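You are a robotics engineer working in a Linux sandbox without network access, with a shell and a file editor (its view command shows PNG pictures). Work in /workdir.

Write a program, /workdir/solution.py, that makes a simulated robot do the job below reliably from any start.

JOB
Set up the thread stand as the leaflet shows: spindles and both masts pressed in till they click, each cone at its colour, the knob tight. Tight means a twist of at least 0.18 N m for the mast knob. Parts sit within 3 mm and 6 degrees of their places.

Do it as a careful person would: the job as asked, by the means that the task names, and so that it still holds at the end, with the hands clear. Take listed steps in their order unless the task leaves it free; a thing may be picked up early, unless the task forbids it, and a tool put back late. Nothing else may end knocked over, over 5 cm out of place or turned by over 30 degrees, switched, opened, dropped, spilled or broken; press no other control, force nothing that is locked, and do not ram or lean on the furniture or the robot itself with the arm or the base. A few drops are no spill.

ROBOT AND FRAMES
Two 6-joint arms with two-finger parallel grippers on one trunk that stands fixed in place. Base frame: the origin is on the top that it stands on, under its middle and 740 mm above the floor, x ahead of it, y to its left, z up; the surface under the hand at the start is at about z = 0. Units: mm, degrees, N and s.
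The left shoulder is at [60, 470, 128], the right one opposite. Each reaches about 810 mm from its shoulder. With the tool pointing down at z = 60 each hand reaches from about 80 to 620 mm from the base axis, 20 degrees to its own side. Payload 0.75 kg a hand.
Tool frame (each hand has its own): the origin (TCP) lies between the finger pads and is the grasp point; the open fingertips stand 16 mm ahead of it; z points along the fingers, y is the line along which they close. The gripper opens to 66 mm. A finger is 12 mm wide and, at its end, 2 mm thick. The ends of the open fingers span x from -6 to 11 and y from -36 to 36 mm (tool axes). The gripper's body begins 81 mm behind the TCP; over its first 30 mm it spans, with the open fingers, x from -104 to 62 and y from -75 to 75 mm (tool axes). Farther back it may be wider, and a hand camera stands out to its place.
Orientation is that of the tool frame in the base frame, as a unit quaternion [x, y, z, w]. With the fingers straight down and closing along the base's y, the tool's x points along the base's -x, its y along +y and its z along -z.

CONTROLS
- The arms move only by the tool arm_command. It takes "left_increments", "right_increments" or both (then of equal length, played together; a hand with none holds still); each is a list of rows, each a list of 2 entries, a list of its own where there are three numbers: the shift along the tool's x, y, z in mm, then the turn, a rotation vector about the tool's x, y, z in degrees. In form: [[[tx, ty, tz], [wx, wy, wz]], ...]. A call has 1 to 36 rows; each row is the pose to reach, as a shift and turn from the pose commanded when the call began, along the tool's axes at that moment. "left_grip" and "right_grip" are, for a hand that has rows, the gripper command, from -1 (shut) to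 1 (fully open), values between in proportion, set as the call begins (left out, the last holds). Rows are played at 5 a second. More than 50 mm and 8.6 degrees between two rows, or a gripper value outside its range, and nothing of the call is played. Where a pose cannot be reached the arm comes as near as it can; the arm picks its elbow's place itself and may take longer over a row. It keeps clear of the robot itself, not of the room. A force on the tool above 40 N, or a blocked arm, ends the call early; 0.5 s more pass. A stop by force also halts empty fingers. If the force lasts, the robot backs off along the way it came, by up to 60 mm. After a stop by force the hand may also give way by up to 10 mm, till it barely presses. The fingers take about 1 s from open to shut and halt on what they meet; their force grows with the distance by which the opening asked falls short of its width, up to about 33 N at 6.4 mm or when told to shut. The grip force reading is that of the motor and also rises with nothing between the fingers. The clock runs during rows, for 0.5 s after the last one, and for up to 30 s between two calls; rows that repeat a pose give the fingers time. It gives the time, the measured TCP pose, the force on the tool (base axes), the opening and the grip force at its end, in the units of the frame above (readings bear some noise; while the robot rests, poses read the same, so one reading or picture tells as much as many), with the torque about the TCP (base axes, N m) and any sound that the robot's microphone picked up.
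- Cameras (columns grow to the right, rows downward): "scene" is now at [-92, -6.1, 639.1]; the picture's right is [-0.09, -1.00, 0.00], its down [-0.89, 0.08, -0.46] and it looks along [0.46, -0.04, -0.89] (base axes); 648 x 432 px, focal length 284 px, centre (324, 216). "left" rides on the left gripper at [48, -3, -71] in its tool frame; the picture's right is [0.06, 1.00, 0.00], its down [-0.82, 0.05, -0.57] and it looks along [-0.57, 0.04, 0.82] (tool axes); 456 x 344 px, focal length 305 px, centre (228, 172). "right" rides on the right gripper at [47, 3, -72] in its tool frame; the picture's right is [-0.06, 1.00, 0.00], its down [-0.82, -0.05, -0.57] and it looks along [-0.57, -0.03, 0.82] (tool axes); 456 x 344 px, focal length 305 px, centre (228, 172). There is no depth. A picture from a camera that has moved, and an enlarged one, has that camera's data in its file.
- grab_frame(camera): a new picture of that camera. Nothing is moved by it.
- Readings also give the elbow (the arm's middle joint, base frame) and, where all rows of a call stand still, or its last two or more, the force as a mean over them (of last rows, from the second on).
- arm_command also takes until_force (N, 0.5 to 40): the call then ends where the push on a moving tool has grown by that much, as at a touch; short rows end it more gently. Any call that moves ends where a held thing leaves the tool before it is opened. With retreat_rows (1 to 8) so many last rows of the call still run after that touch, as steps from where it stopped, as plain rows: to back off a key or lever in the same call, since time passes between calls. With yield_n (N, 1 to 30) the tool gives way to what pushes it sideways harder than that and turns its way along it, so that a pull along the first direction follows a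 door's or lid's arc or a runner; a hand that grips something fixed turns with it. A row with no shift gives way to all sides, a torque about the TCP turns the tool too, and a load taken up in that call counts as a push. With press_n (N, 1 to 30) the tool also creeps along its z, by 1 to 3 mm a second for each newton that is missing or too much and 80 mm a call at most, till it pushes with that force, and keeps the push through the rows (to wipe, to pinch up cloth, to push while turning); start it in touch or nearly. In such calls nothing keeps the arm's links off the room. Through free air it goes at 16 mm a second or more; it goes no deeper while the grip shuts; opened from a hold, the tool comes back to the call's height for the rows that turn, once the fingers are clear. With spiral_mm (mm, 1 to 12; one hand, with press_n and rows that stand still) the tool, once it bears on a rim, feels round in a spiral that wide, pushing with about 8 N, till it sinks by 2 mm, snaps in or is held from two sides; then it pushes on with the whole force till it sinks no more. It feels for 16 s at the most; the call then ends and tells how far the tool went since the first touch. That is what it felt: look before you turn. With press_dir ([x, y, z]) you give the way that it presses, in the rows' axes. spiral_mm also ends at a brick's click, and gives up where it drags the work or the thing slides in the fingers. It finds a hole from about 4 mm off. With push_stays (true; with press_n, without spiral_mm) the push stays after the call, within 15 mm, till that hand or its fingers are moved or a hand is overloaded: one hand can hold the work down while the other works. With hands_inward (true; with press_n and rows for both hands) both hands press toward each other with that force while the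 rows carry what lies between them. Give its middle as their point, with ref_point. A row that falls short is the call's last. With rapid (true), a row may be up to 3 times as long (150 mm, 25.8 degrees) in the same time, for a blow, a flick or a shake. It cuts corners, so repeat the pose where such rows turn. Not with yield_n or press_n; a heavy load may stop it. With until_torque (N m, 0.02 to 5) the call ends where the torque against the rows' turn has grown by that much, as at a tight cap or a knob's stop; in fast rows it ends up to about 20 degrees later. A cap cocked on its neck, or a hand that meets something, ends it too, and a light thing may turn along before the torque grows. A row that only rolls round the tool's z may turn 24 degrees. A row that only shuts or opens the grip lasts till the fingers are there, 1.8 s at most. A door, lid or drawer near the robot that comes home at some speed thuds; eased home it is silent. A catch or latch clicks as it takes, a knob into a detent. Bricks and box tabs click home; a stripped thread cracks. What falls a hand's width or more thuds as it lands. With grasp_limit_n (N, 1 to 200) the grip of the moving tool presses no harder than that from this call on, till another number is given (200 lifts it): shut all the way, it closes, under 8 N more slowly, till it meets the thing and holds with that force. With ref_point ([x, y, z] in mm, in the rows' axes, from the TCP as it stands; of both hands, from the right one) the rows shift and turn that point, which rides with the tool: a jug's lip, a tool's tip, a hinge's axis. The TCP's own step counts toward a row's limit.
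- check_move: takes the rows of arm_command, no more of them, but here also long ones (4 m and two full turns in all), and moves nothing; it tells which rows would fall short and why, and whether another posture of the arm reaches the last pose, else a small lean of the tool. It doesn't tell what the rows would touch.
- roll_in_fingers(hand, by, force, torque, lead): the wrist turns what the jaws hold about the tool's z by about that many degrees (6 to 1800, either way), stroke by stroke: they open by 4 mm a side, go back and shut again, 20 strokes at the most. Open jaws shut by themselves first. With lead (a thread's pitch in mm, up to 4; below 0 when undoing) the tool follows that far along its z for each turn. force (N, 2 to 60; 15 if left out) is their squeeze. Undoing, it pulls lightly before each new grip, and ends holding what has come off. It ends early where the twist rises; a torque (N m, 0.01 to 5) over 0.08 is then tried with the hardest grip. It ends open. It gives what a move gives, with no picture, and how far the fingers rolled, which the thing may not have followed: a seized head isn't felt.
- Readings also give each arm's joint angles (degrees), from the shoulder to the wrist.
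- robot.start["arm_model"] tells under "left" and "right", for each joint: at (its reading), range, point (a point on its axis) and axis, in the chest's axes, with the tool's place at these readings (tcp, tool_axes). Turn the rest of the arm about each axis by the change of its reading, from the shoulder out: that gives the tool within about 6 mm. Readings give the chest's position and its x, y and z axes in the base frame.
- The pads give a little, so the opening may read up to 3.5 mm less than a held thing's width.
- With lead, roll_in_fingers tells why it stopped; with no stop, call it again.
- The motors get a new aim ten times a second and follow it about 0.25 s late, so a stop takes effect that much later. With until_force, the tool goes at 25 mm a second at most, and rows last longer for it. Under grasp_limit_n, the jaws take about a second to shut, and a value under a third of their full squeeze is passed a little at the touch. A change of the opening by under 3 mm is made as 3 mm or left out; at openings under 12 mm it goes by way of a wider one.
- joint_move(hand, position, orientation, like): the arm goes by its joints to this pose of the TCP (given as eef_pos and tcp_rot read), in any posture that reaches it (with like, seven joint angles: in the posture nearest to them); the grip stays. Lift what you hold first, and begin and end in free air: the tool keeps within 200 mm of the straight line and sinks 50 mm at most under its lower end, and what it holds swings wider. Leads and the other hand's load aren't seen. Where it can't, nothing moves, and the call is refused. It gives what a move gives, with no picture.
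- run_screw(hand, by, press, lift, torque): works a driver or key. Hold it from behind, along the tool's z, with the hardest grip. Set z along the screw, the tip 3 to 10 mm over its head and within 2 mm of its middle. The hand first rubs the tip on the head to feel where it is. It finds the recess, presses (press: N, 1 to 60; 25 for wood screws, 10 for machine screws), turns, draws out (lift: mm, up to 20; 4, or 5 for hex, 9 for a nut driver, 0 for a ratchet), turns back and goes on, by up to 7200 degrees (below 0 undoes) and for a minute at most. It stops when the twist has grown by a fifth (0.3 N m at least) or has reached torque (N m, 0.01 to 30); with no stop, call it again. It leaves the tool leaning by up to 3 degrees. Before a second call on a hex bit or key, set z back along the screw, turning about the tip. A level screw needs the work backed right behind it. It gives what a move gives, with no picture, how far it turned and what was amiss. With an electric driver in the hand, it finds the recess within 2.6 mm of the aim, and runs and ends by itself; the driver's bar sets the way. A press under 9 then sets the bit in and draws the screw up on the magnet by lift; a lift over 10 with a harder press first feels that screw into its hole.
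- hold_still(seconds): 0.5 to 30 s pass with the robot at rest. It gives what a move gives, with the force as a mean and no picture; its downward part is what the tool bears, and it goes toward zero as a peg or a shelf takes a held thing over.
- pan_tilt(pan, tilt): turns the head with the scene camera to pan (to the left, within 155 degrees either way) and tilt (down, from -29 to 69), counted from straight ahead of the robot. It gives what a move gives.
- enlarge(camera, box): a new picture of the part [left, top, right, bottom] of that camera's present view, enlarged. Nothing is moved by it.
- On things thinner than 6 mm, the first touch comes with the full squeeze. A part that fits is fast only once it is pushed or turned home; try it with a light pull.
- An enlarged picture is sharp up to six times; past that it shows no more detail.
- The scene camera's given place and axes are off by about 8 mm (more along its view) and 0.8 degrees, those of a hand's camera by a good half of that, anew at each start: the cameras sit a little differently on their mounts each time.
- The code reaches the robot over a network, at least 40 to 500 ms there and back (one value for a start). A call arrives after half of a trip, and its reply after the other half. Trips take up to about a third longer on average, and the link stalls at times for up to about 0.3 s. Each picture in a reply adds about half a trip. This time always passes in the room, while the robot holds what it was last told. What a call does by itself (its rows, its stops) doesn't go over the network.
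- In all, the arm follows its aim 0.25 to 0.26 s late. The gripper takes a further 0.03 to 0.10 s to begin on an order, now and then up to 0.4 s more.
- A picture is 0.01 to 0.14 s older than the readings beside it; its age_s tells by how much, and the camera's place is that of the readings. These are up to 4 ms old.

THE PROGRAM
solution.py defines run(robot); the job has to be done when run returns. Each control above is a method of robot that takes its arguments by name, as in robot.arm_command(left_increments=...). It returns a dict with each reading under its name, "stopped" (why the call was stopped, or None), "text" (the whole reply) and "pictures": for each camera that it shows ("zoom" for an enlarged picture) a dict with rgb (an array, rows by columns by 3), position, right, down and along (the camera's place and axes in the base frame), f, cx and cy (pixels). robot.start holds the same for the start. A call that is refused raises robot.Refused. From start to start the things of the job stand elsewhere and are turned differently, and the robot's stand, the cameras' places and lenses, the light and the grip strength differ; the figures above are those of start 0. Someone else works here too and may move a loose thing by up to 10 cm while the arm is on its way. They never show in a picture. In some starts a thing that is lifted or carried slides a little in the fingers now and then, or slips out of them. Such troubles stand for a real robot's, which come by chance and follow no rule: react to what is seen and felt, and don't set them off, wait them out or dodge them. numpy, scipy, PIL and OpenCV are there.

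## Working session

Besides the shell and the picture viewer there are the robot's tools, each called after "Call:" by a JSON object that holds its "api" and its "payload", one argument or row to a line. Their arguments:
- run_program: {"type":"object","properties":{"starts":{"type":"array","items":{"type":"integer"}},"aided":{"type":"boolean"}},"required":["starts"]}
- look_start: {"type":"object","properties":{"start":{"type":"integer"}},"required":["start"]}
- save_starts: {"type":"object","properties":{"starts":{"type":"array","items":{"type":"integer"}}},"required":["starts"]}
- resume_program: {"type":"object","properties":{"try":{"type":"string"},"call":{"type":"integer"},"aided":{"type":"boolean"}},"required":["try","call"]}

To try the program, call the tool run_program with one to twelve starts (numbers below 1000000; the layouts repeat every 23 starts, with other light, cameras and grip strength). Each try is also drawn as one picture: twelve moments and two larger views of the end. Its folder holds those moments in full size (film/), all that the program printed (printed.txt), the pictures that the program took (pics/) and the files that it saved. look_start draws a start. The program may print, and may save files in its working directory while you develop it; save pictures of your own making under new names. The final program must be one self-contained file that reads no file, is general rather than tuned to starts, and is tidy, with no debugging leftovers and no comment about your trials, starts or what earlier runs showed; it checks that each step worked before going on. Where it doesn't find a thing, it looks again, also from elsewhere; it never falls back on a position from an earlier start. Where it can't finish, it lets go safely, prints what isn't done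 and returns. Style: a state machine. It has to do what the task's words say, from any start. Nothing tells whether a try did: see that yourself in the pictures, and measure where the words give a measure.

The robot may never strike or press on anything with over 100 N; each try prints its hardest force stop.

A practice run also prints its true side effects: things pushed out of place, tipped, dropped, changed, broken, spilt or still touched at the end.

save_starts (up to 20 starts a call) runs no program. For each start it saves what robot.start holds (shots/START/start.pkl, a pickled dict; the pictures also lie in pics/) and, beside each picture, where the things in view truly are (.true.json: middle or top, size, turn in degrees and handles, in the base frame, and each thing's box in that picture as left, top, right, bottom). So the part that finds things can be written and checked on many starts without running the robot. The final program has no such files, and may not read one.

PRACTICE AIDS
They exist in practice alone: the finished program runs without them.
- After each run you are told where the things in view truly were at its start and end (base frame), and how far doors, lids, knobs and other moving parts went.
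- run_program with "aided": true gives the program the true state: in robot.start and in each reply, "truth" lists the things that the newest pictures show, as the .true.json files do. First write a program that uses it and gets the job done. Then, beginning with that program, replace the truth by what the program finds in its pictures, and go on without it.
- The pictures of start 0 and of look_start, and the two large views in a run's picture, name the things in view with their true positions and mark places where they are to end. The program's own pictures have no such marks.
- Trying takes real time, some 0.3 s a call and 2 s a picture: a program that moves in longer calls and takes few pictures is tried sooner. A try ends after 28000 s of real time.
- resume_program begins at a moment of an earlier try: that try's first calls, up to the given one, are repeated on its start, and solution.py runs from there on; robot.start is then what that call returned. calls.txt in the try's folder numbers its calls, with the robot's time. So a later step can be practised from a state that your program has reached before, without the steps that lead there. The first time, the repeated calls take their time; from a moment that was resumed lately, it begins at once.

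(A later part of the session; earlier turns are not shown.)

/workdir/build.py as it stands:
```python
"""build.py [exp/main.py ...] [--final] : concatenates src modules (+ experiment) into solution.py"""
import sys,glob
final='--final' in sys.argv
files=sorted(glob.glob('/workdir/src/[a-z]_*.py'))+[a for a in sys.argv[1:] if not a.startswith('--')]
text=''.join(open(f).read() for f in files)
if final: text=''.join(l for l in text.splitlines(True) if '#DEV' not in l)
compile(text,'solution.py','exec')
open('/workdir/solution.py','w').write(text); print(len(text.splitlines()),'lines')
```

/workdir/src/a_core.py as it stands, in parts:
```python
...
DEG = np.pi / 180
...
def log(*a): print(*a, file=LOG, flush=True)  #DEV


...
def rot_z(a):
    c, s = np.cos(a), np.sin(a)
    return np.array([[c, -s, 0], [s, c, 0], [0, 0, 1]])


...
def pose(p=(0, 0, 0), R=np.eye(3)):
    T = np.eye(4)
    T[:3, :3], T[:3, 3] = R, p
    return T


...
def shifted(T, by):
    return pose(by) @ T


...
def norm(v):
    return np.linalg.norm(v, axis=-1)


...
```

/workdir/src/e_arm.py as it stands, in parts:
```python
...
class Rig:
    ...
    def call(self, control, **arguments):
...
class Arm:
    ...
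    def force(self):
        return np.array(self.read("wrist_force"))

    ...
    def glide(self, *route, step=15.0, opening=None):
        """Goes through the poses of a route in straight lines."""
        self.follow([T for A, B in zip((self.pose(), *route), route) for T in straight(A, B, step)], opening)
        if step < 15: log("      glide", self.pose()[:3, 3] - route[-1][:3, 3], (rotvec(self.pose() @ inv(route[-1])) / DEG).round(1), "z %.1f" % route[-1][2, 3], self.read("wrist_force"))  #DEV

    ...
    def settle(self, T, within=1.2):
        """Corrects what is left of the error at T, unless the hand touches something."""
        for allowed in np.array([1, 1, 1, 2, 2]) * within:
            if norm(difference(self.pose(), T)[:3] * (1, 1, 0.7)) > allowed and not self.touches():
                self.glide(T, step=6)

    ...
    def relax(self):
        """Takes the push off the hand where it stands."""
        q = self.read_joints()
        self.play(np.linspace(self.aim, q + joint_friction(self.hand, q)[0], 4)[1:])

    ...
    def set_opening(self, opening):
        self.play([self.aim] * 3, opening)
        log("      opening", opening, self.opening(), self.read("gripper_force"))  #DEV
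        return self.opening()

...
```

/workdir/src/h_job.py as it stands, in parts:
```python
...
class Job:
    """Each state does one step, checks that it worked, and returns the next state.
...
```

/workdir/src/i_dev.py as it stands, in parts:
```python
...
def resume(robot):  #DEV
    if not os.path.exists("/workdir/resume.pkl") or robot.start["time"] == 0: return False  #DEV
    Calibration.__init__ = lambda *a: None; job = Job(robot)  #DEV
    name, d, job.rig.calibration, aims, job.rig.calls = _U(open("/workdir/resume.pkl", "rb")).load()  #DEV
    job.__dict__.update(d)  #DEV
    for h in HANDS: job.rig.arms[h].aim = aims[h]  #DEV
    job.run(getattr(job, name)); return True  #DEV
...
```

```bash
cd /workdir; grep -n -E "^==|^pick" runs/053_start158/log.txt | sed -n 45,85p | cut -c1-150
```

```text
271:== #238 press t=453
281:== #247 choose t=472
282:== #247 pick t=472
283:pick cone holder [124.85 -70.2    0.  ] lean 0 to -145.0 [212.28  87.81  23.2 ] lean 0 left tilt 0 0 cost 0.6
292:== #256 place t=491
305:== #269 choose t=512
306:== #269 pick t=512
307:pick cone holder [ 104.02 -166.04    0.  ] lean 0 to -60.0 [221.53   2.5   23.2 ] lean 0 right tilt 0 0 cost 0.6
316:== #278 place t=531
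329:== #291 choose t=552
330:== #291 pick t=552
331:pick cone holder [ 103.19 -271.88    0.  ] lean 0 to 60.0 [ 234.51 -116.13   23.2 ] lean 0 right tilt -15 -15 cost 1.1
340:== #299 place t=567
353:== #312 choose t=591
354:== #312 pick t=591
355:pick cone holder [514.89 -82.15   0.  ] lean 0 to 145.0 [ 243.78 -200.94   23.2 ] lean 0 right tilt 10 10 cost 1.1
364:== #321 place t=608
376:== #334 choose t=630
377:== #334 pick t=630
378:pick yellow cone [257.47 481.04   0.  ] lean 0 to 145.0 [ 243.78 -200.94   26.  ] lean 0 left tilt 50 50 cost 4.2
388:== #344 place t=650
402:== #360 choose t=680
403:== #360 pick t=680
404:pick purple cone [353.98 452.49   0.  ] lean 0 to 60.0 [ 234.53 -116.45   26.  ] lean 0 left tilt 30 30 cost 1.1
413:== #368 place t=695
424:== #381 choose t=721
425:== #381 pick t=721
426:pick teal cone [ 94.6 268.9   0. ] lean 0 to -60.0 [221.47   2.84  26.  ] lean 0 left tilt -15 -15 cost 0.3
435:== #389 place t=734
448:== #402 choose t=756
449:== #402 pick t=756
450:pick orange cone [324.76 346.87   0.  ] lean 0 to -145.0 [212.52  88.12  26.  ] lean 0 left tilt 0 0 cost 0.0
459:== #410 place t=770
472:== #423 choose t=792
473:== #423 pick t=792
474:pick lower mast [ 490.93 -344.42    4.  ] lean 0 to 0.0 [228.55 -57.78  12.  ] lean 0 right tilt 0 0 cost 0.0
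483:== #432 place t=810
493:== #443 choose t=830
494:== #443 press t=830
503:== #451 choose t=845
504:== #451 pick t=845
```

```bash
cd /workdir; sed -n 448,472p runs/053_start158/log.txt | cut -c1-170; cat > exp/p1.py <<'E'


def run(robot):
    plain = Job.lower
    def tell(self, tag):
        tr = self.rig.call("grab_frame", camera="scene").get("truth")
        things = tr["things"] if isinstance(tr, dict) else tr
        goal = self.carry.goal[:2, 3]
        log("TRUTH", tag, [(t["name"][-6:], t["centre"], t["tilt"]) for t in things if norm(np.array(t["centre"][:2]) - goal) < 15 or "base" in t["name"]])
    def lower(self, arm, T, depth):
        short = plain(self, arm, T, depth)
        S = arm.pose()
        tell(self, "lowered")
        arm.set_opening(64); tell(self, "open")
        for a in np.arange(8) * 45 * DEG + 0.2:
            a = a + np.pi * (round(a / (45 * DEG)) % 2)
            arm.glide(S, step=6); arm.settle(S)
            arm.set_opening(0)
            d = rot_z(a)[:, 0]
            arm.glide(shifted(S, d * 3), step=6)
            arm.glide(shifted(S, d * 6), step=6)
            log("pushed", d, arm.pose()[:3, 3] - S[:3, 3], arm.force()); tell(self, "pushed")
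            arm.relax(); arm.set_opening(64); tell(self, "open")
        raise SystemExit
    Job.lower = lower
    try: resume(robot)
    except SystemExit: pass
E
python3 build.py exp/p1.py; cp runs/053_start158/st/0410.pkl resume.pkl
```

```text
== #402 choose t=756
== #402 pick t=756
pick orange cone [324.76 346.87   0.  ] lean 0 to -145.0 [212.52  88.12  26.  ] lean 0 left tilt 0 0 cost 0.0
   #404 cone q=0.94 n=88 d [-0.4 -0.7 -0.4 -0.1  0.1 -0. ] at [323.9 346.7  -0.4]
      glide [ 1.92  0.86 -1.67] [ 0.2  0.1 -0.2] z 83.6 [0.5, -0.6, 1.9]
   #406 cone q=0.87 n=91 d [ 0.1 -0.  -0.5 -0.1  0.1 -0. ] at [324.1 346.6  -0.9]
      glide [-0.24  1.51 -0.62] [ 0.2 -0.1  0.3] z 78.1 [1.0, 0.4, 1.9]
      glide [-0.88 -0.53 -0.  ] [-0.3 -0.1 -0.1] z 74.1 [0.0, -0.1, 0.5]
      opening 0 47.0 33.3
      held [0.08 1.57 0.52 0.16 0.15 0.21]
      glide [ 1.09 -0.82  1.09] [-0.1 -0.1  0.1] z 93.6 [0.1, 0.1, -2.9]
== #410 place t=770
   #412 held_cone q=0.85 n=81 d [ 0.3 -0.5 -0.4  0.1  0.4  0. ] at [212.7  90.2 122.9]
   #412 base q=1.00 n=45 d [ 1.8  0.1  0.   0.   0.  -0. ] at [228.5 -57.8   0. ]
      glide [-0.92  1.49 -2.74] [ 0.5  0.1 -0.2] z 183.6 [-0.3, 0.0, 0.0]
      glide [-0.84 -0.54 -0.57] [ 0.   0.2 -0.1] z 177.6 [0.4, 0.5, 0.6]
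      glide [-0.54 -0.43 -0.94] [ 0.  -0.  -0.3] z 170.0 [0.5, 0.1, 0.6]
      glide [ 0.2  -0.72  0.37] [-0.2 -0.2  0. ] z 147.1 [1.0, -0.9, 0.9]
      glide [ 0.65 -0.74  0.23] [ 0.2 -0.1  0.2] z 125.5 [-0.6, -0.7, 0.3]
      glide [0.01 0.35 0.29] [ 0.2 -0.   0.1] z 105.9 [0.0, -0.1, 0.1]
      glide [ 0.31 -0.32  1.48] [-0.3  0.1  0.1] z 100.4 [-0.7, 0.6, 6.7]
      opening 64 64.0 0.0
      glide [-0.61  0.75  0.34] [-0.5 -0.1 -0. ] z 151.1 [-0.4, 0.0, -1.8]
   #423 placed_cone q=0.88 n=84 d [ 0.9 -0.   0.9 -0.3 -0.1  0. ] at [212.9  85.5  26.9]
== #423 choose t=792
2742 lines
```

Call:
{"api": "resume_program", "payload": {
  "try": "053_start158",
  "call": 410,
  "aided": true
}}

```text
start 158: the program ran to its end; ended at 872 s after 93 calls; force stops 0; side effects: none; picture: runs/055_start158/film.png
truly, at the start (base frame, mm): thread stand base middle [348.0, 42.0, 20.0], turned -87.0 degrees; cone holder middle [125.0, -71.0, 16.0], turned 176.0 degrees; overlock cone middle [326.0, 345.0, 48.0], turned -165.0 degrees; cone holder middle [103.0, -273.0, 16.0], turned 153.0 degrees; overlock cone middle [97.0, 269.0, 48.0], turned -166.0 degrees; cone holder middle [184.0, -159.0, 16.0], turned 77.0 degrees; overlock cone middle [355.0, 450.0, 48.0], turned 91.0 degrees; cone holder middle [512.0, -84.0, 16.0], turned 157.0 degrees; overlock cone middle [259.0, 480.0, 48.0], turned 4.0 degrees; thread guide bar middle [232.0, 60.0, 7.0], turned -89.0 degrees; spindle middle [398.0, -214.0, 59.0], turned -55.0 degrees; spindle middle [419.0, -245.0, 59.0], turned -55.0 degrees; spindle middle [441.0, -277.0, 59.0], turned -55.0 degrees; spindle middle [463.0, -308.0, 59.0], turned -55.0 degrees; lower mast middle [486.0, -341.0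, 83.0], turned -55.0 degrees; mast extension middle [268.0, -294.0, 58.0], turned -87.0 degrees
truly, at the end (base frame, mm): thread stand base middle [225.0, -58.0, 20.0], turned -84.0 degrees; cone holder middle [213.0, 87.0, 39.0], turned -164.0 degrees; overlock cone middle [212.0, 88.0, 75.0], turned 158.0 degrees; overlock cone middle [223.0, 2.0, 75.0], turned -130.0 degrees; overlock cone middle [236.0, -119.0, 75.0], turned -23.0 degrees; overlock cone middle [245.0, -203.0, 75.0], turned -139.0 degrees; thread guide bar middle [450.0, -437.0, 7.0], turned 165.0 degrees; lower mast middle [484.0, -342.0, 83.0], turned -54.0 degrees; mast extension middle [268.0, -294.0, 58.0], turned -87.0 degrees; mast knob middle [229.0, -442.0, 9.0], turned -64.0 degrees; spindle block middle [440.0, -280.0, 13.0], turned -55.0 degrees
```

```bash
cd /workdir; rm -f resume.pkl; python3 build.py; grep -E "TRUTH|pushed" runs/055_start158/log.txt | cut -c1-260
```

```text
2715 lines
TRUTH lowered [('d base', [225.0, -58.0, 20.0], 0), ('holder', [213.0, 87.0, 39.0], 0), ('k cone', [214.0, 86.0, 75.0], 0), ('pindle', [213.0, 87.0, 56.0], 0)]
TRUTH open [('d base', [225.0, -58.0, 20.0], 0), ('holder', [213.0, 87.0, 39.0], 0), ('k cone', [214.0, 86.0, 75.0], 0), ('pindle', [213.0, 87.0, 56.0], 0)]
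pushed [0.98 0.2  0.  ] [ 1.96  0.53 -0.45] [-6.9  4.  -2.1]
TRUTH pushed [('d base', [225.0, -58.0, 20.0], 0), ('holder', [214.0, 86.0, 39.0], 0), ('k cone', [215.0, 86.0, 75.0], 0), ('pindle', [213.0, 87.0, 56.0], 0)]
TRUTH open [('d base', [225.0, -58.0, 20.0], 0), ('holder', [214.0, 86.0, 39.0], 0), ('k cone', [215.0, 86.0, 75.0], 0), ('pindle', [213.0, 87.0, 56.0], 0)]
pushed [-0.55 -0.83  0.  ] [-0.82 -1.95 -0.3 ] [0.4 9.1 0.2]
TRUTH pushed [('d base', [225.0, -58.0, 20.0], 0), ('holder', [213.0, 86.0, 39.0], 0), ('k cone', [213.0, 84.0, 75.0], 2), ('pindle', [213.0, 87.0, 56.0], 0)]
TRUTH open [('d base', [225.0, -58.0, 20.0], 0), ('holder', [213.0, 86.0, 39.0], 0), ('k cone', [212.0, 85.0, 75.0], 0), ('pindle', [213.0, 87.0, 56.0], 0)]
pushed [-0.2   0.98  0.  ] [-0.47  3.75  0.39] [ 2.1 -8.2 -0.5]
TRUTH pushed [('d base', [225.0, -58.0, 20.0], 0), ('holder', [214.0, 87.0, 39.0], 0), ('k cone', [213.0, 89.0, 75.0], 1), ('pindle', [213.0, 87.0, 56.0], 0)]
TRUTH open [('d base', [225.0, -58.0, 20.0], 0), ('holder', [214.0, 87.0, 39.0], 0), ('k cone', [214.0, 88.0, 75.0], 0), ('pindle', [213.0, 87.0, 56.0], 0)]
pushed [ 0.83 -0.55  0.  ] [ 1.71 -2.57 -0.26] [-6.3  9.2  4.7]
TRUTH pushed [('d base', [225.0, -58.0, 20.0], 0), ('holder', [214.0, 86.0, 39.0], 0), ('k cone', [215.0, 85.0, 75.0], 1), ('pindle', [213.0, 87.0, 56.0], 0)]
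TRUTH open [('d base', [225.0, -58.0, 20.0], 0), ('holder', [214.0, 86.0, 39.0], 0), ('k cone', [215.0, 86.0, 75.0], 0), ('pindle', [213.0, 87.0, 56.0], 0)]
pushed [-0.98 -0.2   0.  ] [-2.27 -0.11  0.31] [1.9 1.4 5.7]
TRUTH pushed [('d base', [225.0, -58.0, 20.0], 0), ('holder', [213.0, 86.0, 39.0], 0), ('k cone', [212.0, 86.0, 75.0], 1), ('pindle', [213.0, 87.0, 56.0], 0)]
TRUTH open [('d base', [225.0, -58.0, 20.0], 0), ('holder', [213.0, 86.0, 39.0], 0), ('k cone', [212.0, 86.0, 75.0], 0), ('pindle', [213.0, 87.0, 56.0], 0)]
pushed [0.55 0.83 0.  ] [1.23 2.72 1.56] [ 0.4 -6.6  0.7]
TRUTH pushed [('d base', [225.0, -58.0, 20.0], 0), ('holder', [214.0, 87.0, 39.0], 0), ('k cone', [215.0, 89.0, 75.0], 1), ('pindle', [213.0, 87.0, 56.0], 0)]
TRUTH open [('d base', [225.0, -58.0, 20.0], 0), ('holder', [214.0, 87.0, 39.0], 0), ('k cone', [215.0, 88.0, 75.0], 0), ('pindle', [213.0, 87.0, 56.0], 0)]
pushed [ 0.2  -0.98  0.  ] [ 1.67 -2.58  0.71] [-4.4 10.6  5. ]
TRUTH pushed [('d base', [225.0, -58.0, 20.0], 0), ('holder', [214.0, 86.0, 39.0], 0), ('k cone', [215.0, 85.0, 75.0], 1), ('pindle', [213.0, 87.0, 56.0], 0)]
TRUTH open [('d base', [225.0, -58.0, 20.0], 0), ('holder', [214.0, 86.0, 39.0], 0), ('k cone', [215.0, 86.0, 75.0], 0), ('pindle', [213.0, 87.0, 56.0], 0)]
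pushed [-0.83  0.55  0.  ] [-2.31  2.37  0.43] [ 4.5 -5.8 -0.3]
TRUTH pushed [('d base', [225.0, -58.0, 20.0], 0), ('holder', [213.0, 87.0, 39.0], 0), ('k cone', [212.0, 88.0, 75.0], 1), ('pindle', [213.0, 87.0, 56.0], 0)]
TRUTH open [('d base', [225.0, -58.0, 20.0], 0), ('holder', [213.0, 87.0, 39.0], 0), ('k cone', [212.0, 88.0, 75.0], 0), ('pindle', [213.0, 87.0, 56.0], 0)]
```

Call:
{"api": "run_program", "payload": {
  "starts": [164,165,166,167,168,169,170,171,172,173,174,175]
}}

```text
start 164: the program ran to its end; ended at 1169 s after 602 calls; force stops 0; side effects: none; picture: runs/056_start164/film.png
truly, at the start (base frame, mm): thread stand base middle [294.0, -5.0, 20.0], turned -90.0 degrees; cone holder middle [502.0, -167.0, 16.0], turned -117.0 degrees; overlock cone middle [341.0, 274.0, 48.0], turned -106.0 degrees; cone holder middle [11.0, -195.0, 16.0], turned 80.0 degrees; overlock cone middle [98.0, 224.0, 48.0], turned 128.0 degrees; cone holder middle [262.0, -267.0, 16.0], turned 111.0 degrees; overlock cone middle [302.0, 418.0, 48.0], turned -13.0 degrees; cone holder middle [274.0, -519.0, 16.0], turned -41.0 degrees; overlock cone middle [65.0, 329.0, 48.0], turned -64.0 degrees; thread guide bar middle [107.0, 0.0, 7.0], turned 97.0 degrees; spindle middle [361.0, -294.0, 59.0], turned -70.0 degrees; spindle middle [374.0, -329.0, 59.0], turned -70.0 degrees; spindle middle [387.0, -365.0, 59.0], turned -70.0 degrees; spindle middle [400.0, -401.0, 59.0], turned -70.0 degrees; lower mast middle [414.0, -438.0, 83.0], turned -70.0 degrees; mast extension middle [303.0, -424.0, 58.0], turned -121.0 degrees
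truly, at the end (base frame, mm): thread stand base middle [237.0, -100.0, 20.0], turned -72.0 degrees; overlock cone middle [194.0, 38.0, 75.0], turned -148.0 degrees; overlock cone middle [221.0, -42.0, 75.0], turned -154.0 degrees; overlock cone middle [258.0, -158.0, 75.0], turned -160.0 degrees; cone holder middle [286.0, -236.0, 39.0], turned 8.0 degrees; overlock cone middle [287.0, -235.0, 75.0], turned -17.0 degrees; thread guide bar middle [240.0, -98.0, 248.0], turned 108.0 degrees; spindle middle [194.0, 39.0, 56.0], turned -12.0 degrees; lower mast middle [240.0, -99.0, 90.0], turned 18.0 degrees; mast extension middle [240.0, -99.0, 209.0], turned -162.0 degrees; mast knob middle [240.0, -99.0, 264.0], turned 175.0 degrees; spindle block middle [385.0, -368.0, 13.0], turned -70.0 degrees; leaflet middle [585.0, 222.0, 133.0], turned -78.0 degrees
place: the left arm was stopped: stopped in row 6 (left hand): the held thing left the tool; the commanded pose is now the measured one
place: the right arm was stopped: stopped in row 6 (right hand): the held thing left the tool; the commanded pose is now the measured one
The thread stand is set up.

start 165: the program ran to its end; ended at 1323 s after 649 calls; force stops 0; side effects: none; picture: runs/056_start165/film.png
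truly, at the start (base frame, mm): thread stand base middle [367.0, 70.0, 20.0], turned 93.0 degrees; cone holder middle [82.0, -250.0, 16.0], turned -122.0 degrees; overlock cone middle [318.0, 311.0, 48.0], turned -11.0 degrees; cone holder middle [138.0, -54.0, 16.0], turned -88.0 degrees; overlock cone middle [171.0, 254.0, 48.0], turned 131.0 degrees; cone holder middle [488.0, -454.0, 16.0], turned 68.0 degrees; overlock cone middle [356.0, 428.0, 48.0], turned 18.0 degrees; cone holder middle [541.0, -251.0, 16.0], turned 62.0 degrees; overlock cone middle [203.0, 371.0, 48.0], turned 53.0 degrees; thread guide bar middle [237.0, -10.0, 7.0], turned -89.0 degrees; spindle middle [306.0, -164.0, 59.0], turned -59.0 degrees; spindle middle [326.0, -197.0, 59.0], turned -59.0 degrees; spindle middle [346.0, -229.0, 59.0], turned -59.0 degrees; spindle middle [365.0, -262.0, 59.0], turned -59.0 degrees; lower mast middle [386.0, -296.0, 83.0], turned -59.0 degrees; mast extension middle [243.0, -232.0, 58.0], turned -53.0 degrees
truly, at the end (base frame, mm): thread stand base middle [204.0, -51.0, 20.0], turned 48.0 degrees; cone holder middle [299.0, 59.0, 39.0], turned 31.0 degrees; overlock cone middle [103.0, -155.0, 75.0], turned -129.0 degrees; overlock cone middle [160.0, -93.0, 75.0], turned 179.0 degrees; overlock cone middle [242.0, -4.0, 75.0], turned -41.0 degrees; overlock cone middle [300.0, 58.0, 75.0], turned 85.0 degrees; thread guide bar middle [201.0, -48.0, 249.0], turned -139.0 degrees; spindle middle [298.0, 59.0, 56.0], turned -116.0 degrees; lower mast middle [201.0, -49.0, 90.0], turned -42.0 degrees; mast extension middle [201.0, -48.0, 210.0], turned -44.0 degrees; mast knob middle [201.0, -48.0, 265.0], turned 150.0 degrees; spindle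 block middle [344.0, -233.0, 13.0], turned -58.0 degrees; leaflet middle [570.0, 224.0, 133.0], turned -86.0 degrees
pick: the cone holder is not where it was
The thread stand is set up.

start 166: the program ran to its end; ended at 1346 s after 636 calls; force stops 0; side effects: none; picture: runs/056_start166/film.png
truly, at the start (base frame, mm): thread stand base middle [373.0, 34.0, 20.0], turned -96.0 degrees; cone holder middle [158.0, -109.0, 16.0], turned 161.0 degrees; overlock cone middle [414.0, 300.0, 48.0], turned 146.0 degrees; cone holder middle [186.0, -306.0, 16.0], turned -32.0 degrees; overlock cone middle [203.0, 277.0, 48.0], turned 85.0 degrees; cone holder middle [579.0, -158.0, 16.0], turned -119.0 degrees; overlock cone middle [353.0, 442.0, 48.0], turned 8.0 degrees; cone holder middle [161.0, -202.0, 16.0], turned 148.0 degrees; overlock cone middle [184.0, 375.0, 48.0], turned -147.0 degrees; thread guide bar middle [156.0, 81.0, 7.0], turned -122.0 degrees; spindle middle [393.0, -229.0, 59.0], turned -87.0 degrees; spindle middle [395.0, -267.0, 59.0], turned -87.0 degrees; spindle middle [397.0, -305.0, 59.0], turned -87.0 degrees; spindle middle [399.0, -343.0, 59.0], turned -87.0 degrees; lower mast middle [401.0, -383.0, 83.0], turned -87.0 degrees; mast extension middle [334.0, -301.0, 58.0], turned -53.0 degrees
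truly, at the end (base frame, mm): thread stand base middle [288.0, -94.0, 20.0], turned -107.0 degrees; overlock cone middle [335.0, 43.0, 75.0], turned -53.0 degrees; overlock cone middle [309.0, -38.0, 75.0], turned 143.0 degrees; overlock cone middle [273.0, -154.0, 75.0], turned -128.0 degrees; cone holder middle [308.0, -38.0, 39.0], turned 147.0 degrees; overlock cone middle [248.0, -234.0, 75.0], turned -134.0 degrees; thread guide bar middle [291.0, -95.0, 248.0], turned -107.0 degrees; spindle middle [334.0, 44.0, 56.0], turned -112.0 degrees; lower mast middle [291.0, -95.0, 90.0], turned -17.0 degrees; mast extension middle [291.0, -95.0, 209.0], turned -17.0 degrees; mast knob middle [291.0, -95.0, 264.0], turned -15.0 degrees; spindle block middle [397.0, -308.0, 13.0], turned -88.0 degrees; leaflet middle [597.0, 290.0, 133.0], turned -96.0 degrees
place: the left arm was stopped: stopped in row 21 (left hand): the held thing left the tool; the commanded pose is now the measured one
inspect: the orange cone is not in its place
The thread stand is set up.

start 167: the program ran to its end; ended at 1116 s after 577 calls; force stops 0; side effects: none; picture: runs/056_start167/film.png
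truly, at the start (base frame, mm): thread stand base middle [306.0, 46.0, 20.0], turned -84.0 degrees; cone holder middle [508.0, -382.0, 16.0], turned 14.0 degrees; overlock cone middle [421.0, 300.0, 48.0], turned -96.0 degrees; cone holder middle [290.0, -214.0, 16.0], turned 61.0 degrees; overlock cone middle [295.0, 314.0, 48.0], turned -78.0 degrees; cone holder middle [425.0, -7.0, 16.0], turned -89.0 degrees; overlock cone middle [427.0, 388.0, 48.0], turned -13.0 degrees; cone holder middle [209.0, -314.0, 16.0], turned -70.0 degrees; overlock cone middle [341.0, 496.0, 48.0], turned -160.0 degrees; thread guide bar middle [151.0, 111.0, 7.0], turned -78.0 degrees; spindle middle [426.0, -130.0, 59.0], turned -61.0 degrees; spindle middle [445.0, -164.0, 59.0], turned -61.0 degrees; spindle middle [463.0, -197.0, 59.0], turned -61.0 degrees; spindle middle [481.0, -230.0, 59.0], turned -61.0 degrees; lower mast middle [501.0, -265.0, 83.0], turned -61.0 degrees; mast extension middle [386.0, -357.0, 58.0], turned -119.0 degrees
truly, at the end (base frame, mm): thread stand base middle [307.0, -123.0, 20.0], turned -74.0 degrees; cone holder middle [349.0, -261.0, 39.0], turned 30.0 degrees; overlock cone middle [272.0, 19.0, 75.0], turned -127.0 degrees; overlock cone middle [294.0, -65.0, 75.0], turned -76.0 degrees; cone holder middle [294.0, -65.0, 39.0], turned -179.0 degrees; overlock cone middle [327.0, -182.0, 75.0], turned -12.0 degrees; cone holder middle [327.0, -180.0, 39.0], turned -70.0 degrees; overlock cone middle [349.0, -261.0, 75.0], turned 71.0 degrees; thread guide bar middle [310.0, -122.0, 248.0], turned -75.0 degrees; spindle middle [270.0, 17.0, 56.0], turned -13.0 degrees; lower mast middle [310.0, -122.0, 90.0], turned -74.0 degrees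; mast extension middle [310.0, -122.0, 209.0], turned -74.0 degrees; mast knob middle [310.0, -122.0, 264.0], turned -121.0 degrees; leaflet middle [611.0, 300.0, 133.0], turned -97.0 degrees; spindle block middle [464.0, -199.0, 13.0], turned -61.0 degrees
pick: the orange cone is not where it was
The thread stand is set up.

start 168: the program ran to its end; ended at 1198 s after 590 calls; force stops 0; side effects: none; picture: runs/056_start168/film.png
truly, at the start (base frame, mm): thread stand base middle [522.0, -22.0, 20.0], turned -11.0 degrees; cone holder middle [547.0, -221.0, 16.0], turned 141.0 degrees; overlock cone middle [357.0, 182.0, 48.0], turned -120.0 degrees; cone holder middle [146.0, -122.0, 16.0], turned 164.0 degrees; overlock cone middle [242.0, 272.0, 48.0], turned 4.0 degrees; cone holder middle [137.0, 0.0, 16.0], turned -39.0 degrees; overlock cone middle [319.0, 394.0, 48.0], turned -53.0 degrees; cone holder middle [283.0, -173.0, 16.0], turned 109.0 degrees; overlock cone middle [300.0, 494.0, 48.0], turned 2.0 degrees; thread guide bar middle [269.0, 42.0, 7.0], turned -93.0 degrees; spindle middle [419.0, -210.0, 59.0], turned -91.0 degrees; spindle middle [418.0, -248.0, 59.0], turned -91.0 degrees; spindle middle [418.0, -286.0, 59.0], turned -91.0 degrees; spindle middle [417.0, -324.0, 59.0], turned -91.0 degrees; lower mast middle [416.0, -364.0, 83.0], turned -91.0 degrees; mast extension middle [292.0, -346.0, 58.0], turned -112.0 degrees
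truly, at the end (base frame, mm): thread stand base middle [258.0, -76.0, 20.0], turned 26.0 degrees; overlock cone middle [127.0, -138.0, 75.0], turned 177.0 degrees; cone holder middle [203.0, -100.0, 39.0], turned 161.0 degrees; overlock cone middle [203.0, -101.0, 75.0], turned 30.0 degrees; overlock cone middle [310.0, -48.0, 75.0], turned -131.0 degrees; cone holder middle [386.0, -9.0, 39.0], turned 105.0 degrees; overlock cone middle [386.0, -11.0, 75.0], turned -122.0 degrees; thread guide bar middle [256.0, -73.0, 248.0], turned 26.0 degrees; lower mast middle [256.0, -73.0, 90.0], turned -64.0 degrees; mast extension middle [256.0, -73.0, 209.0], turned -64.0 degrees; mast knob middle [256.0, -73.0, 264.0], turned 34.0 degrees; leaflet middle [543.0, 294.0, 133.0], turned -85.0 degrees; spindle block middle [417.0, -288.0, 13.0], turned -90.0 degrees
The thread stand is set up.

start 169: the program ran to its end; ended at 1160 s after 596 calls; force stops 0; side effects: none; picture: runs/056_start169/film.png
truly, at the start (base frame, mm): thread stand base middle [334.0, 42.0, 20.0], turned -92.0 degrees; cone holder middle [214.0, -410.0, 16.0], turned 47.0 degrees; overlock cone middle [432.0, 299.0, 48.0], turned -99.0 degrees; cone holder middle [554.0, -193.0, 16.0], turned -17.0 degrees; overlock cone middle [248.0, 281.0, 48.0], turned 104.0 degrees; cone holder middle [465.0, -7.0, 16.0], turned 113.0 degrees; overlock cone middle [379.0, 465.0, 48.0], turned 37.0 degrees; cone holder middle [163.0, -306.0, 16.0], turned -17.0 degrees; overlock cone middle [233.0, 486.0, 48.0], turned 21.0 degrees; thread guide bar middle [194.0, 29.0, 7.0], turned 107.0 degrees; spindle middle [401.0, -258.0, 59.0], turned -89.0 degrees; spindle middle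 [402.0, -296.0, 59.0], turned -89.0 degrees; spindle middle [403.0, -334.0, 59.0], turned -89.0 degrees; spindle middle [403.0, -372.0, 59.0], turned -89.0 degrees; lower mast middle [404.0, -412.0, 83.0], turned -89.0 degrees; mast extension middle [335.0, -352.0, 58.0], turned -71.0 degrees
truly, at the end (base frame, mm): thread stand base middle [229.0, -69.0, 20.0], turned -58.0 degrees; overlock cone middle [157.0, 55.0, 75.0], turned -158.0 degrees; cone holder middle [308.0, -191.0, 39.0], turned -31.0 degrees; overlock cone middle [201.0, -17.0, 75.0], turned 75.0 degrees; overlock cone middle [263.0, -120.0, 75.0], turned -6.0 degrees; overlock cone middle [310.0, -191.0, 75.0], turned -97.0 degrees; thread guide bar middle [232.0, -68.0, 248.0], turned 122.0 degrees; spindle middle [156.0, 56.0, 56.0], turned -13.0 degrees; lower mast middle [232.0, -67.0, 90.0], turned -58.0 degrees; mast extension middle [232.0, -67.0, 209.0], turned -58.0 degrees; mast knob middle [232.0, -67.0, 264.0], turned -154.0 degrees; spindle block middle [401.0, -337.0, 13.0], turned -88.0 degrees; leaflet middle [616.0, 362.0, 133.0], turned -94.0 degrees
press: the mast extension did not click
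The thread stand is set up.

start 170: the program ran to its end; ended at 1165 s after 589 calls; force stops 0; side effects: none; picture: runs/056_start170/film.png
truly, at the start (base frame, mm): thread stand base middle [425.0, -77.0, 20.0], turned 156.0 degrees; cone holder middle [30.0, -221.0, 16.0], turned -129.0 degrees; overlock cone middle [327.0, 184.0, 48.0], turned -106.0 degrees; cone holder middle [211.0, -281.0, 16.0], turned 49.0 degrees; overlock cone middle [182.0, 206.0, 48.0], turned -95.0 degrees; cone holder middle [121.0, 13.0, 16.0], turned -20.0 degrees; overlock cone middle [337.0, 341.0, 48.0], turned -122.0 degrees; cone holder middle [111.0, -294.0, 16.0], turned 22.0 degrees; overlock cone middle [230.0, 326.0, 48.0], turned 57.0 degrees; thread guide bar middle [196.0, -1.0, 7.0], turned -91.0 degrees; spindle middle [445.0, -273.0, 59.0], turned -116.0 degrees; spindle middle [428.0, -307.0, 59.0], turned -116.0 degrees; spindle middle [411.0, -341.0, 59.0], turned -116.0 degrees; spindle middle [395.0, -376.0, 59.0], turned -116.0 degrees; lower mast middle [378.0, -412.0, 83.0], turned -116.0 degrees; mast extension middle [214.0, -386.0, 58.0], turned -70.0 degrees
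truly, at the end (base frame, mm): thread stand base middle [292.0, -96.0, 20.0], turned 177.0 degrees; overlock cone middle [438.0, -108.0, 75.0], turned 146.0 degrees; overlock cone middle [352.0, -103.0, 75.0], turned 146.0 degrees; cone holder middle [351.0, -103.0, 39.0], turned -55.0 degrees; overlock cone middle [232.0, -97.0, 75.0], turned -155.0 degrees; cone holder middle [233.0, -97.0, 39.0], turned 126.0 degrees; overlock cone middle [148.0, -93.0, 75.0], turned 114.0 degrees; thread guide bar middle [292.0, -99.0, 248.0], turned -3.0 degrees; lower mast middle [292.0, -100.0, 90.0], turned -93.0 degrees; mast extension middle [292.0, -100.0, 209.0], turned -3.0 degrees; mast knob middle [292.0, -100.0, 264.0], turned -21.0 degrees; spindle block middle [410.0, -344.0, 13.0], turned -115.0 degrees; leaflet middle [571.0, 317.0, 133.0], turned -84.0 degrees
pick: the mast extension is not where it was
pick: the mast extension is not where it was
The thread stand is set up.

start 171: the program ran to its end; ended at 1128 s after 580 calls; force stops 0; side effects: none; picture: runs/056_start171/film.png
truly, at the start (base frame, mm): thread stand base middle [319.0, 30.0, 20.0], turned -88.0 degrees; cone holder middle [573.0, -75.0, 16.0], turned -138.0 degrees; overlock cone middle [408.0, 299.0, 48.0], turned -112.0 degrees; cone holder middle [310.0, -393.0, 16.0], turned 117.0 degrees; overlock cone middle [201.0, 227.0, 48.0], turned -170.0 degrees; cone holder middle [490.0, -12.0, 16.0], turned 71.0 degrees; overlock cone middle [467.0, 405.0, 48.0], turned 171.0 degrees; cone holder middle [311.0, -210.0, 16.0], turned -103.0 degrees; overlock cone middle [260.0, 486.0, 48.0], turned 119.0 degrees; thread guide bar middle [174.0, -23.0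, 7.0], turned -75.0 degrees; spindle middle [447.0, -203.0, 59.0], turned -107.0 degrees; spindle middle [436.0, -239.0, 59.0], turned -107.0 degrees; spindle middle [425.0, -275.0, 59.0], turned -107.0 degrees; spindle middle [415.0, -312.0, 59.0], turned -107.0 degrees; lower mast middle [403.0, -350.0, 83.0], turned -107.0 degrees; mast extension middle [259.0, -281.0, 58.0], turned -77.0 degrees
truly, at the end (base frame, mm): thread stand base middle [206.0, -86.0, 20.0], turned -147.0 degrees; overlock cone middle [329.0, -11.0, 75.0], turned -153.0 degrees; overlock cone middle [257.0, -56.0, 75.0], turned -153.0 degrees; cone holder middle [258.0, -55.0, 39.0], turned -1.0 degrees; overlock cone middle [158.0, -123.0, 75.0], turned 98.0 degrees; overlock cone middle [86.0, -169.0, 75.0], turned 152.0 degrees; thread guide bar middle [208.0, -89.0, 248.0], turned -147.0 degrees; lower mast middle [208.0, -89.0, 90.0], turned -57.0 degrees; mast extension middle [208.0, -89.0, 209.0], turned -57.0 degrees; mast knob middle [208.0, -89.0, 264.0], turned 52.0 degrees; spindle block middle [422.0, -279.0, 13.0], turned -106.0 degrees; leaflet middle [627.0, 361.0, 133.0], turned -93.0 degrees
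The thread stand is set up.

start 172: the program ran to its end; ended at 1152 s after 622 calls; force stops 0; side effects: none; picture: runs/056_start172/film.png
truly, at the start (base frame, mm): thread stand base middle [331.0, 21.0, 20.0], turned -89.0 degrees; cone holder middle [468.0, -108.0, 16.0], turned 80.0 degrees; overlock cone middle [381.0, 348.0, 48.0], turned -115.0 degrees; cone holder middle [178.0, -223.0, 16.0], turned 110.0 degrees; overlock cone middle [151.0, 295.0, 48.0], turned -175.0 degrees; cone holder middle [265.0, -229.0, 16.0], turned 80.0 degrees; overlock cone middle [445.0, 472.0, 48.0], turned -92.0 degrees; cone holder middle [97.0, -50.0, 16.0], turned -4.0 degrees; overlock cone middle [218.0, 414.0, 48.0], turned 110.0 degrees; thread guide bar middle [234.0, 30.0, 7.0], turned -86.0 degrees; spindle middle [473.0, -232.0, 59.0], turned -64.0 degrees; spindle middle [489.0, -266.0, 59.0], turned -64.0 degrees; spindle middle [506.0, -300.0, 59.0], turned -64.0 degrees; spindle middle [522.0, -335.0, 59.0], turned -64.0 degrees; lower mast middle [539.0, -371.0, 83.0], turned -64.0 degrees; mast extension middle [260.0, -386.0, 58.0], turned -52.0 degrees
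truly, at the end (base frame, mm): thread stand base middle [362.0, -147.0, 20.0], turned -79.0 degrees; overlock cone middle [338.0, -6.0, 75.0], turned -148.0 degrees; cone holder middle [377.0, -206.0, 39.0], turned 93.0 degrees; overlock cone middle [354.0, -87.0, 75.0], turned -62.0 degrees; overlock cone middle [377.0, -207.0, 75.0], turned 139.0 degrees; cone holder middle [394.0, -289.0, 39.0], turned -69.0 degrees; overlock cone middle [396.0, -289.0, 75.0], turned 77.0 degrees; thread guide bar middle [366.0, -147.0, 248.0], turned 102.0 degrees; lower mast middle [366.0, -146.0, 90.0], turned 11.0 degrees; mast extension middle [366.0, -146.0, 209.0], turned 11.0 degrees; mast knob middle [366.0, -146.0, 264.0], turned 50.0 degrees; spindle block middle [504.0, -304.0, 13.0], turned -64.0 degrees; leaflet middle [631.0, 254.0, 133.0], turned -99.0 degrees
The thread stand is set up.

start 173: the program ran to its end; ended at 1973 s after 1089 calls; force stops 0; side effects: mast knob on the floor; picture: runs/056_start173/film.png
truly, at the start (base frame, mm): thread stand base middle [323.0, -30.0, 20.0], turned -85.0 degrees; cone holder middle [51.0, -118.0, 16.0], turned 96.0 degrees; overlock cone middle [339.0, 237.0, 48.0], turned -58.0 degrees; cone holder middle [549.0, -245.0, 16.0], turned 82.0 degrees; overlock cone middle [141.0, 203.0, 48.0], turned -110.0 degrees; cone holder middle [129.0, -298.0, 16.0], turned -129.0 degrees; overlock cone middle [237.0, 293.0, 48.0], turned 43.0 degrees; cone holder middle [215.0, -332.0, 16.0], turned -87.0 degrees; overlock cone middle [134.0, 305.0, 48.0], turned 160.0 degrees; thread guide bar middle [161.0, -36.0, 7.0], turned 79.0 degrees; spindle middle [336.0, -276.0, 59.0], turned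 -83.0 degrees; spindle middle [341.0, -313.0, 59.0], turned -83.0 degrees; spindle middle [345.0, -351.0, 59.0], turned -83.0 degrees; spindle middle [350.0, -389.0, 59.0], turned -83.0 degrees; lower mast middle [354.0, -429.0, 83.0], turned -83.0 degrees; mast extension middle [272.0, -312.0, 58.0], turned -94.0 degrees
truly, at the end (base frame, mm): thread stand base middle [249.0, -85.0, 20.0], turned -107.0 degrees; overlock cone middle [294.0, 53.0, 75.0], turned -75.0 degrees; overlock cone middle [271.0, -31.0, 75.0], turned -154.0 degrees; overlock cone middle [233.0, -143.0, 75.0], turned 69.0 degrees; overlock cone middle [209.0, -225.0, 75.0], turned 172.0 degrees; thread guide bar middle [252.0, -86.0, 248.0], turned 73.0 degrees; lower mast middle [252.0, -86.0, 90.0], turned -17.0 degrees; mast extension middle [252.0, -86.0, 209.0], turned -107.0 degrees; spindle block middle [346.0, -353.0, 13.0], turned -84.0 degrees; leaflet middle [544.0, 190.0, 133.0], turned -101.0 degrees
press: the mast extension did not click
place: the knob does not go into its place
place: the knob does not go into its place
place: the knob does not go into its place
place: the knob does not go into its place
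place: the knob does not go into its place
inspect: the knob is not in its place
hunt: the knob is nowhere to be seen
hunt: the knob is nowhere to be seen
hunt: the knob is nowhere to be seen
Not done: 1 x knob

start 174: the program ran to its end; ended at 1203 s after 582 calls; force stops 0; side effects: none; picture: runs/056_start174/film.png
truly, at the start (base frame, mm): thread stand base middle [361.0, 32.0, 20.0], turned -95.0 degrees; cone holder middle [174.0, -303.0, 16.0], turned 44.0 degrees; overlock cone middle [450.0, 278.0, 48.0], turned -105.0 degrees; cone holder middle [619.0, -217.0, 16.0], turned -16.0 degrees; overlock cone middle [175.0, 300.0, 48.0], turned 107.0 degrees; cone holder middle [586.0, -99.0, 16.0], turned 124.0 degrees; overlock cone middle [416.0, 400.0, 48.0], turned 158.0 degrees; cone holder middle [483.0, -117.0, 16.0], turned 62.0 degrees; overlock cone middle [226.0, 466.0, 48.0], turned 131.0 degrees; thread guide bar middle [209.0, 13.0, 7.0], turned 74.0 degrees; spindle middle [406.0, -204.0, 59.0], turned -92.0 degrees; spindle middle [405.0, -242.0, 59.0], turned -92.0 degrees; spindle middle [403.0, -280.0, 59.0], turned -92.0 degrees; spindle middle [402.0, -318.0, 59.0], turned -92.0 degrees; lower mast middle [400.0, -358.0, 83.0], turned -92.0 degrees; mast extension middle [222.0, -232.0, 58.0], turned -85.0 degrees
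truly, at the end (base frame, mm): thread stand base middle [182.0, -73.0, 20.0], turned -134.0 degrees; cone holder middle [286.0, 29.0, 39.0], turned 0.0 degrees; overlock cone middle [284.0, 30.0, 75.0], turned -149.0 degrees; overlock cone middle [227.0, -33.0, 75.0], turned 153.0 degrees; overlock cone middle [145.0, -119.0, 75.0], turned 85.0 degrees; overlock cone middle [84.0, -180.0, 75.0], turned -167.0 degrees; thread guide bar middle [185.0, -75.0, 248.0], turned 46.0 degrees; spindle middle [285.0, 30.0, 56.0], turned 1.0 degrees; lower mast middle [185.0, -75.0, 90.0], turned -44.0 degrees; mast extension middle [185.0, -75.0, 209.0], turned -44.0 degrees; mast knob middle [185.0, -75.0, 264.0], turned 53.0 degrees; spindle block middle [401.0, -283.0, 13.0], turned -92.0 degrees; leaflet middle [636.0, 272.0, 133.0], turned -85.0 degrees
haul: the right arm was stopped: stopped in row 1 (right hand): the held thing left the tool; the commanded pose is now the measured one
The thread stand is set up.

start 175: the program ran to its end; ended at 1369 s after 585 calls; force stops 0; side effects: none; picture: runs/056_start175/film.png
truly, at the start (base frame, mm): thread stand base middle [434.0, -5.0, 20.0], turned 174.0 degrees; cone holder middle [84.0, -329.0, 16.0], turned -56.0 degrees; overlock cone middle [292.0, 140.0, 48.0], turned -24.0 degrees; cone holder middle [238.0, -264.0, 16.0], turned -150.0 degrees; overlock cone middle [280.0, 265.0, 48.0], turned 12.0 degrees; cone holder middle [48.0, -178.0, 16.0], turned 87.0 degrees; overlock cone middle [307.0, 393.0, 48.0], turned -91.0 degrees; cone holder middle [269.0, -145.0, 16.0], turned 114.0 degrees; overlock cone middle [114.0, 342.0, 48.0], turned -97.0 degrees; thread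 guide bar middle [188.0, -14.0, 7.0], turned -91.0 degrees; spindle middle [351.0, -187.0, 59.0], turned -62.0 degrees; spindle middle [368.0, -221.0, 59.0], turned -62.0 degrees; spindle middle [386.0, -254.0, 59.0], turned -62.0 degrees; spindle middle [403.0, -288.0, 59.0], turned -62.0 degrees; lower mast middle [422.0, -324.0, 83.0], turned -62.0 degrees; mast extension middle [331.0, -420.0, 58.0], turned -78.0 degrees
truly, at the end (base frame, mm): thread stand base middle [268.0, -85.0, 20.0], turned -172.0 degrees; cone holder middle [125.0, -111.0, 39.0], turned 57.0 degrees; overlock cone middle [414.0, -67.0, 75.0], turned -90.0 degrees; overlock cone middle [329.0, -82.0, 75.0], turned 36.0 degrees; overlock cone middle [210.0, -98.0, 75.0], turned -97.0 degrees; overlock cone middle [125.0, -112.0, 75.0], turned 47.0 degrees; thread guide bar middle [269.0, -89.0, 248.0], turned -172.0 degrees; lower mast middle [268.0, -89.0, 90.0], turned 8.0 degrees; mast extension middle [268.0, -89.0, 209.0], turned 9.0 degrees; mast knob middle [268.0, -89.0, 264.0], turned 56.0 degrees; leaflet middle [491.0, 300.0, 133.0], turned -85.0 degrees; spindle block middle [386.0, -257.0, 13.0], turned -63.0 degrees
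haul: the right arm was stopped: stopped in row 4 (right hand): the held thing left the tool; the commanded pose is now the measured one
The thread stand is set up.
```

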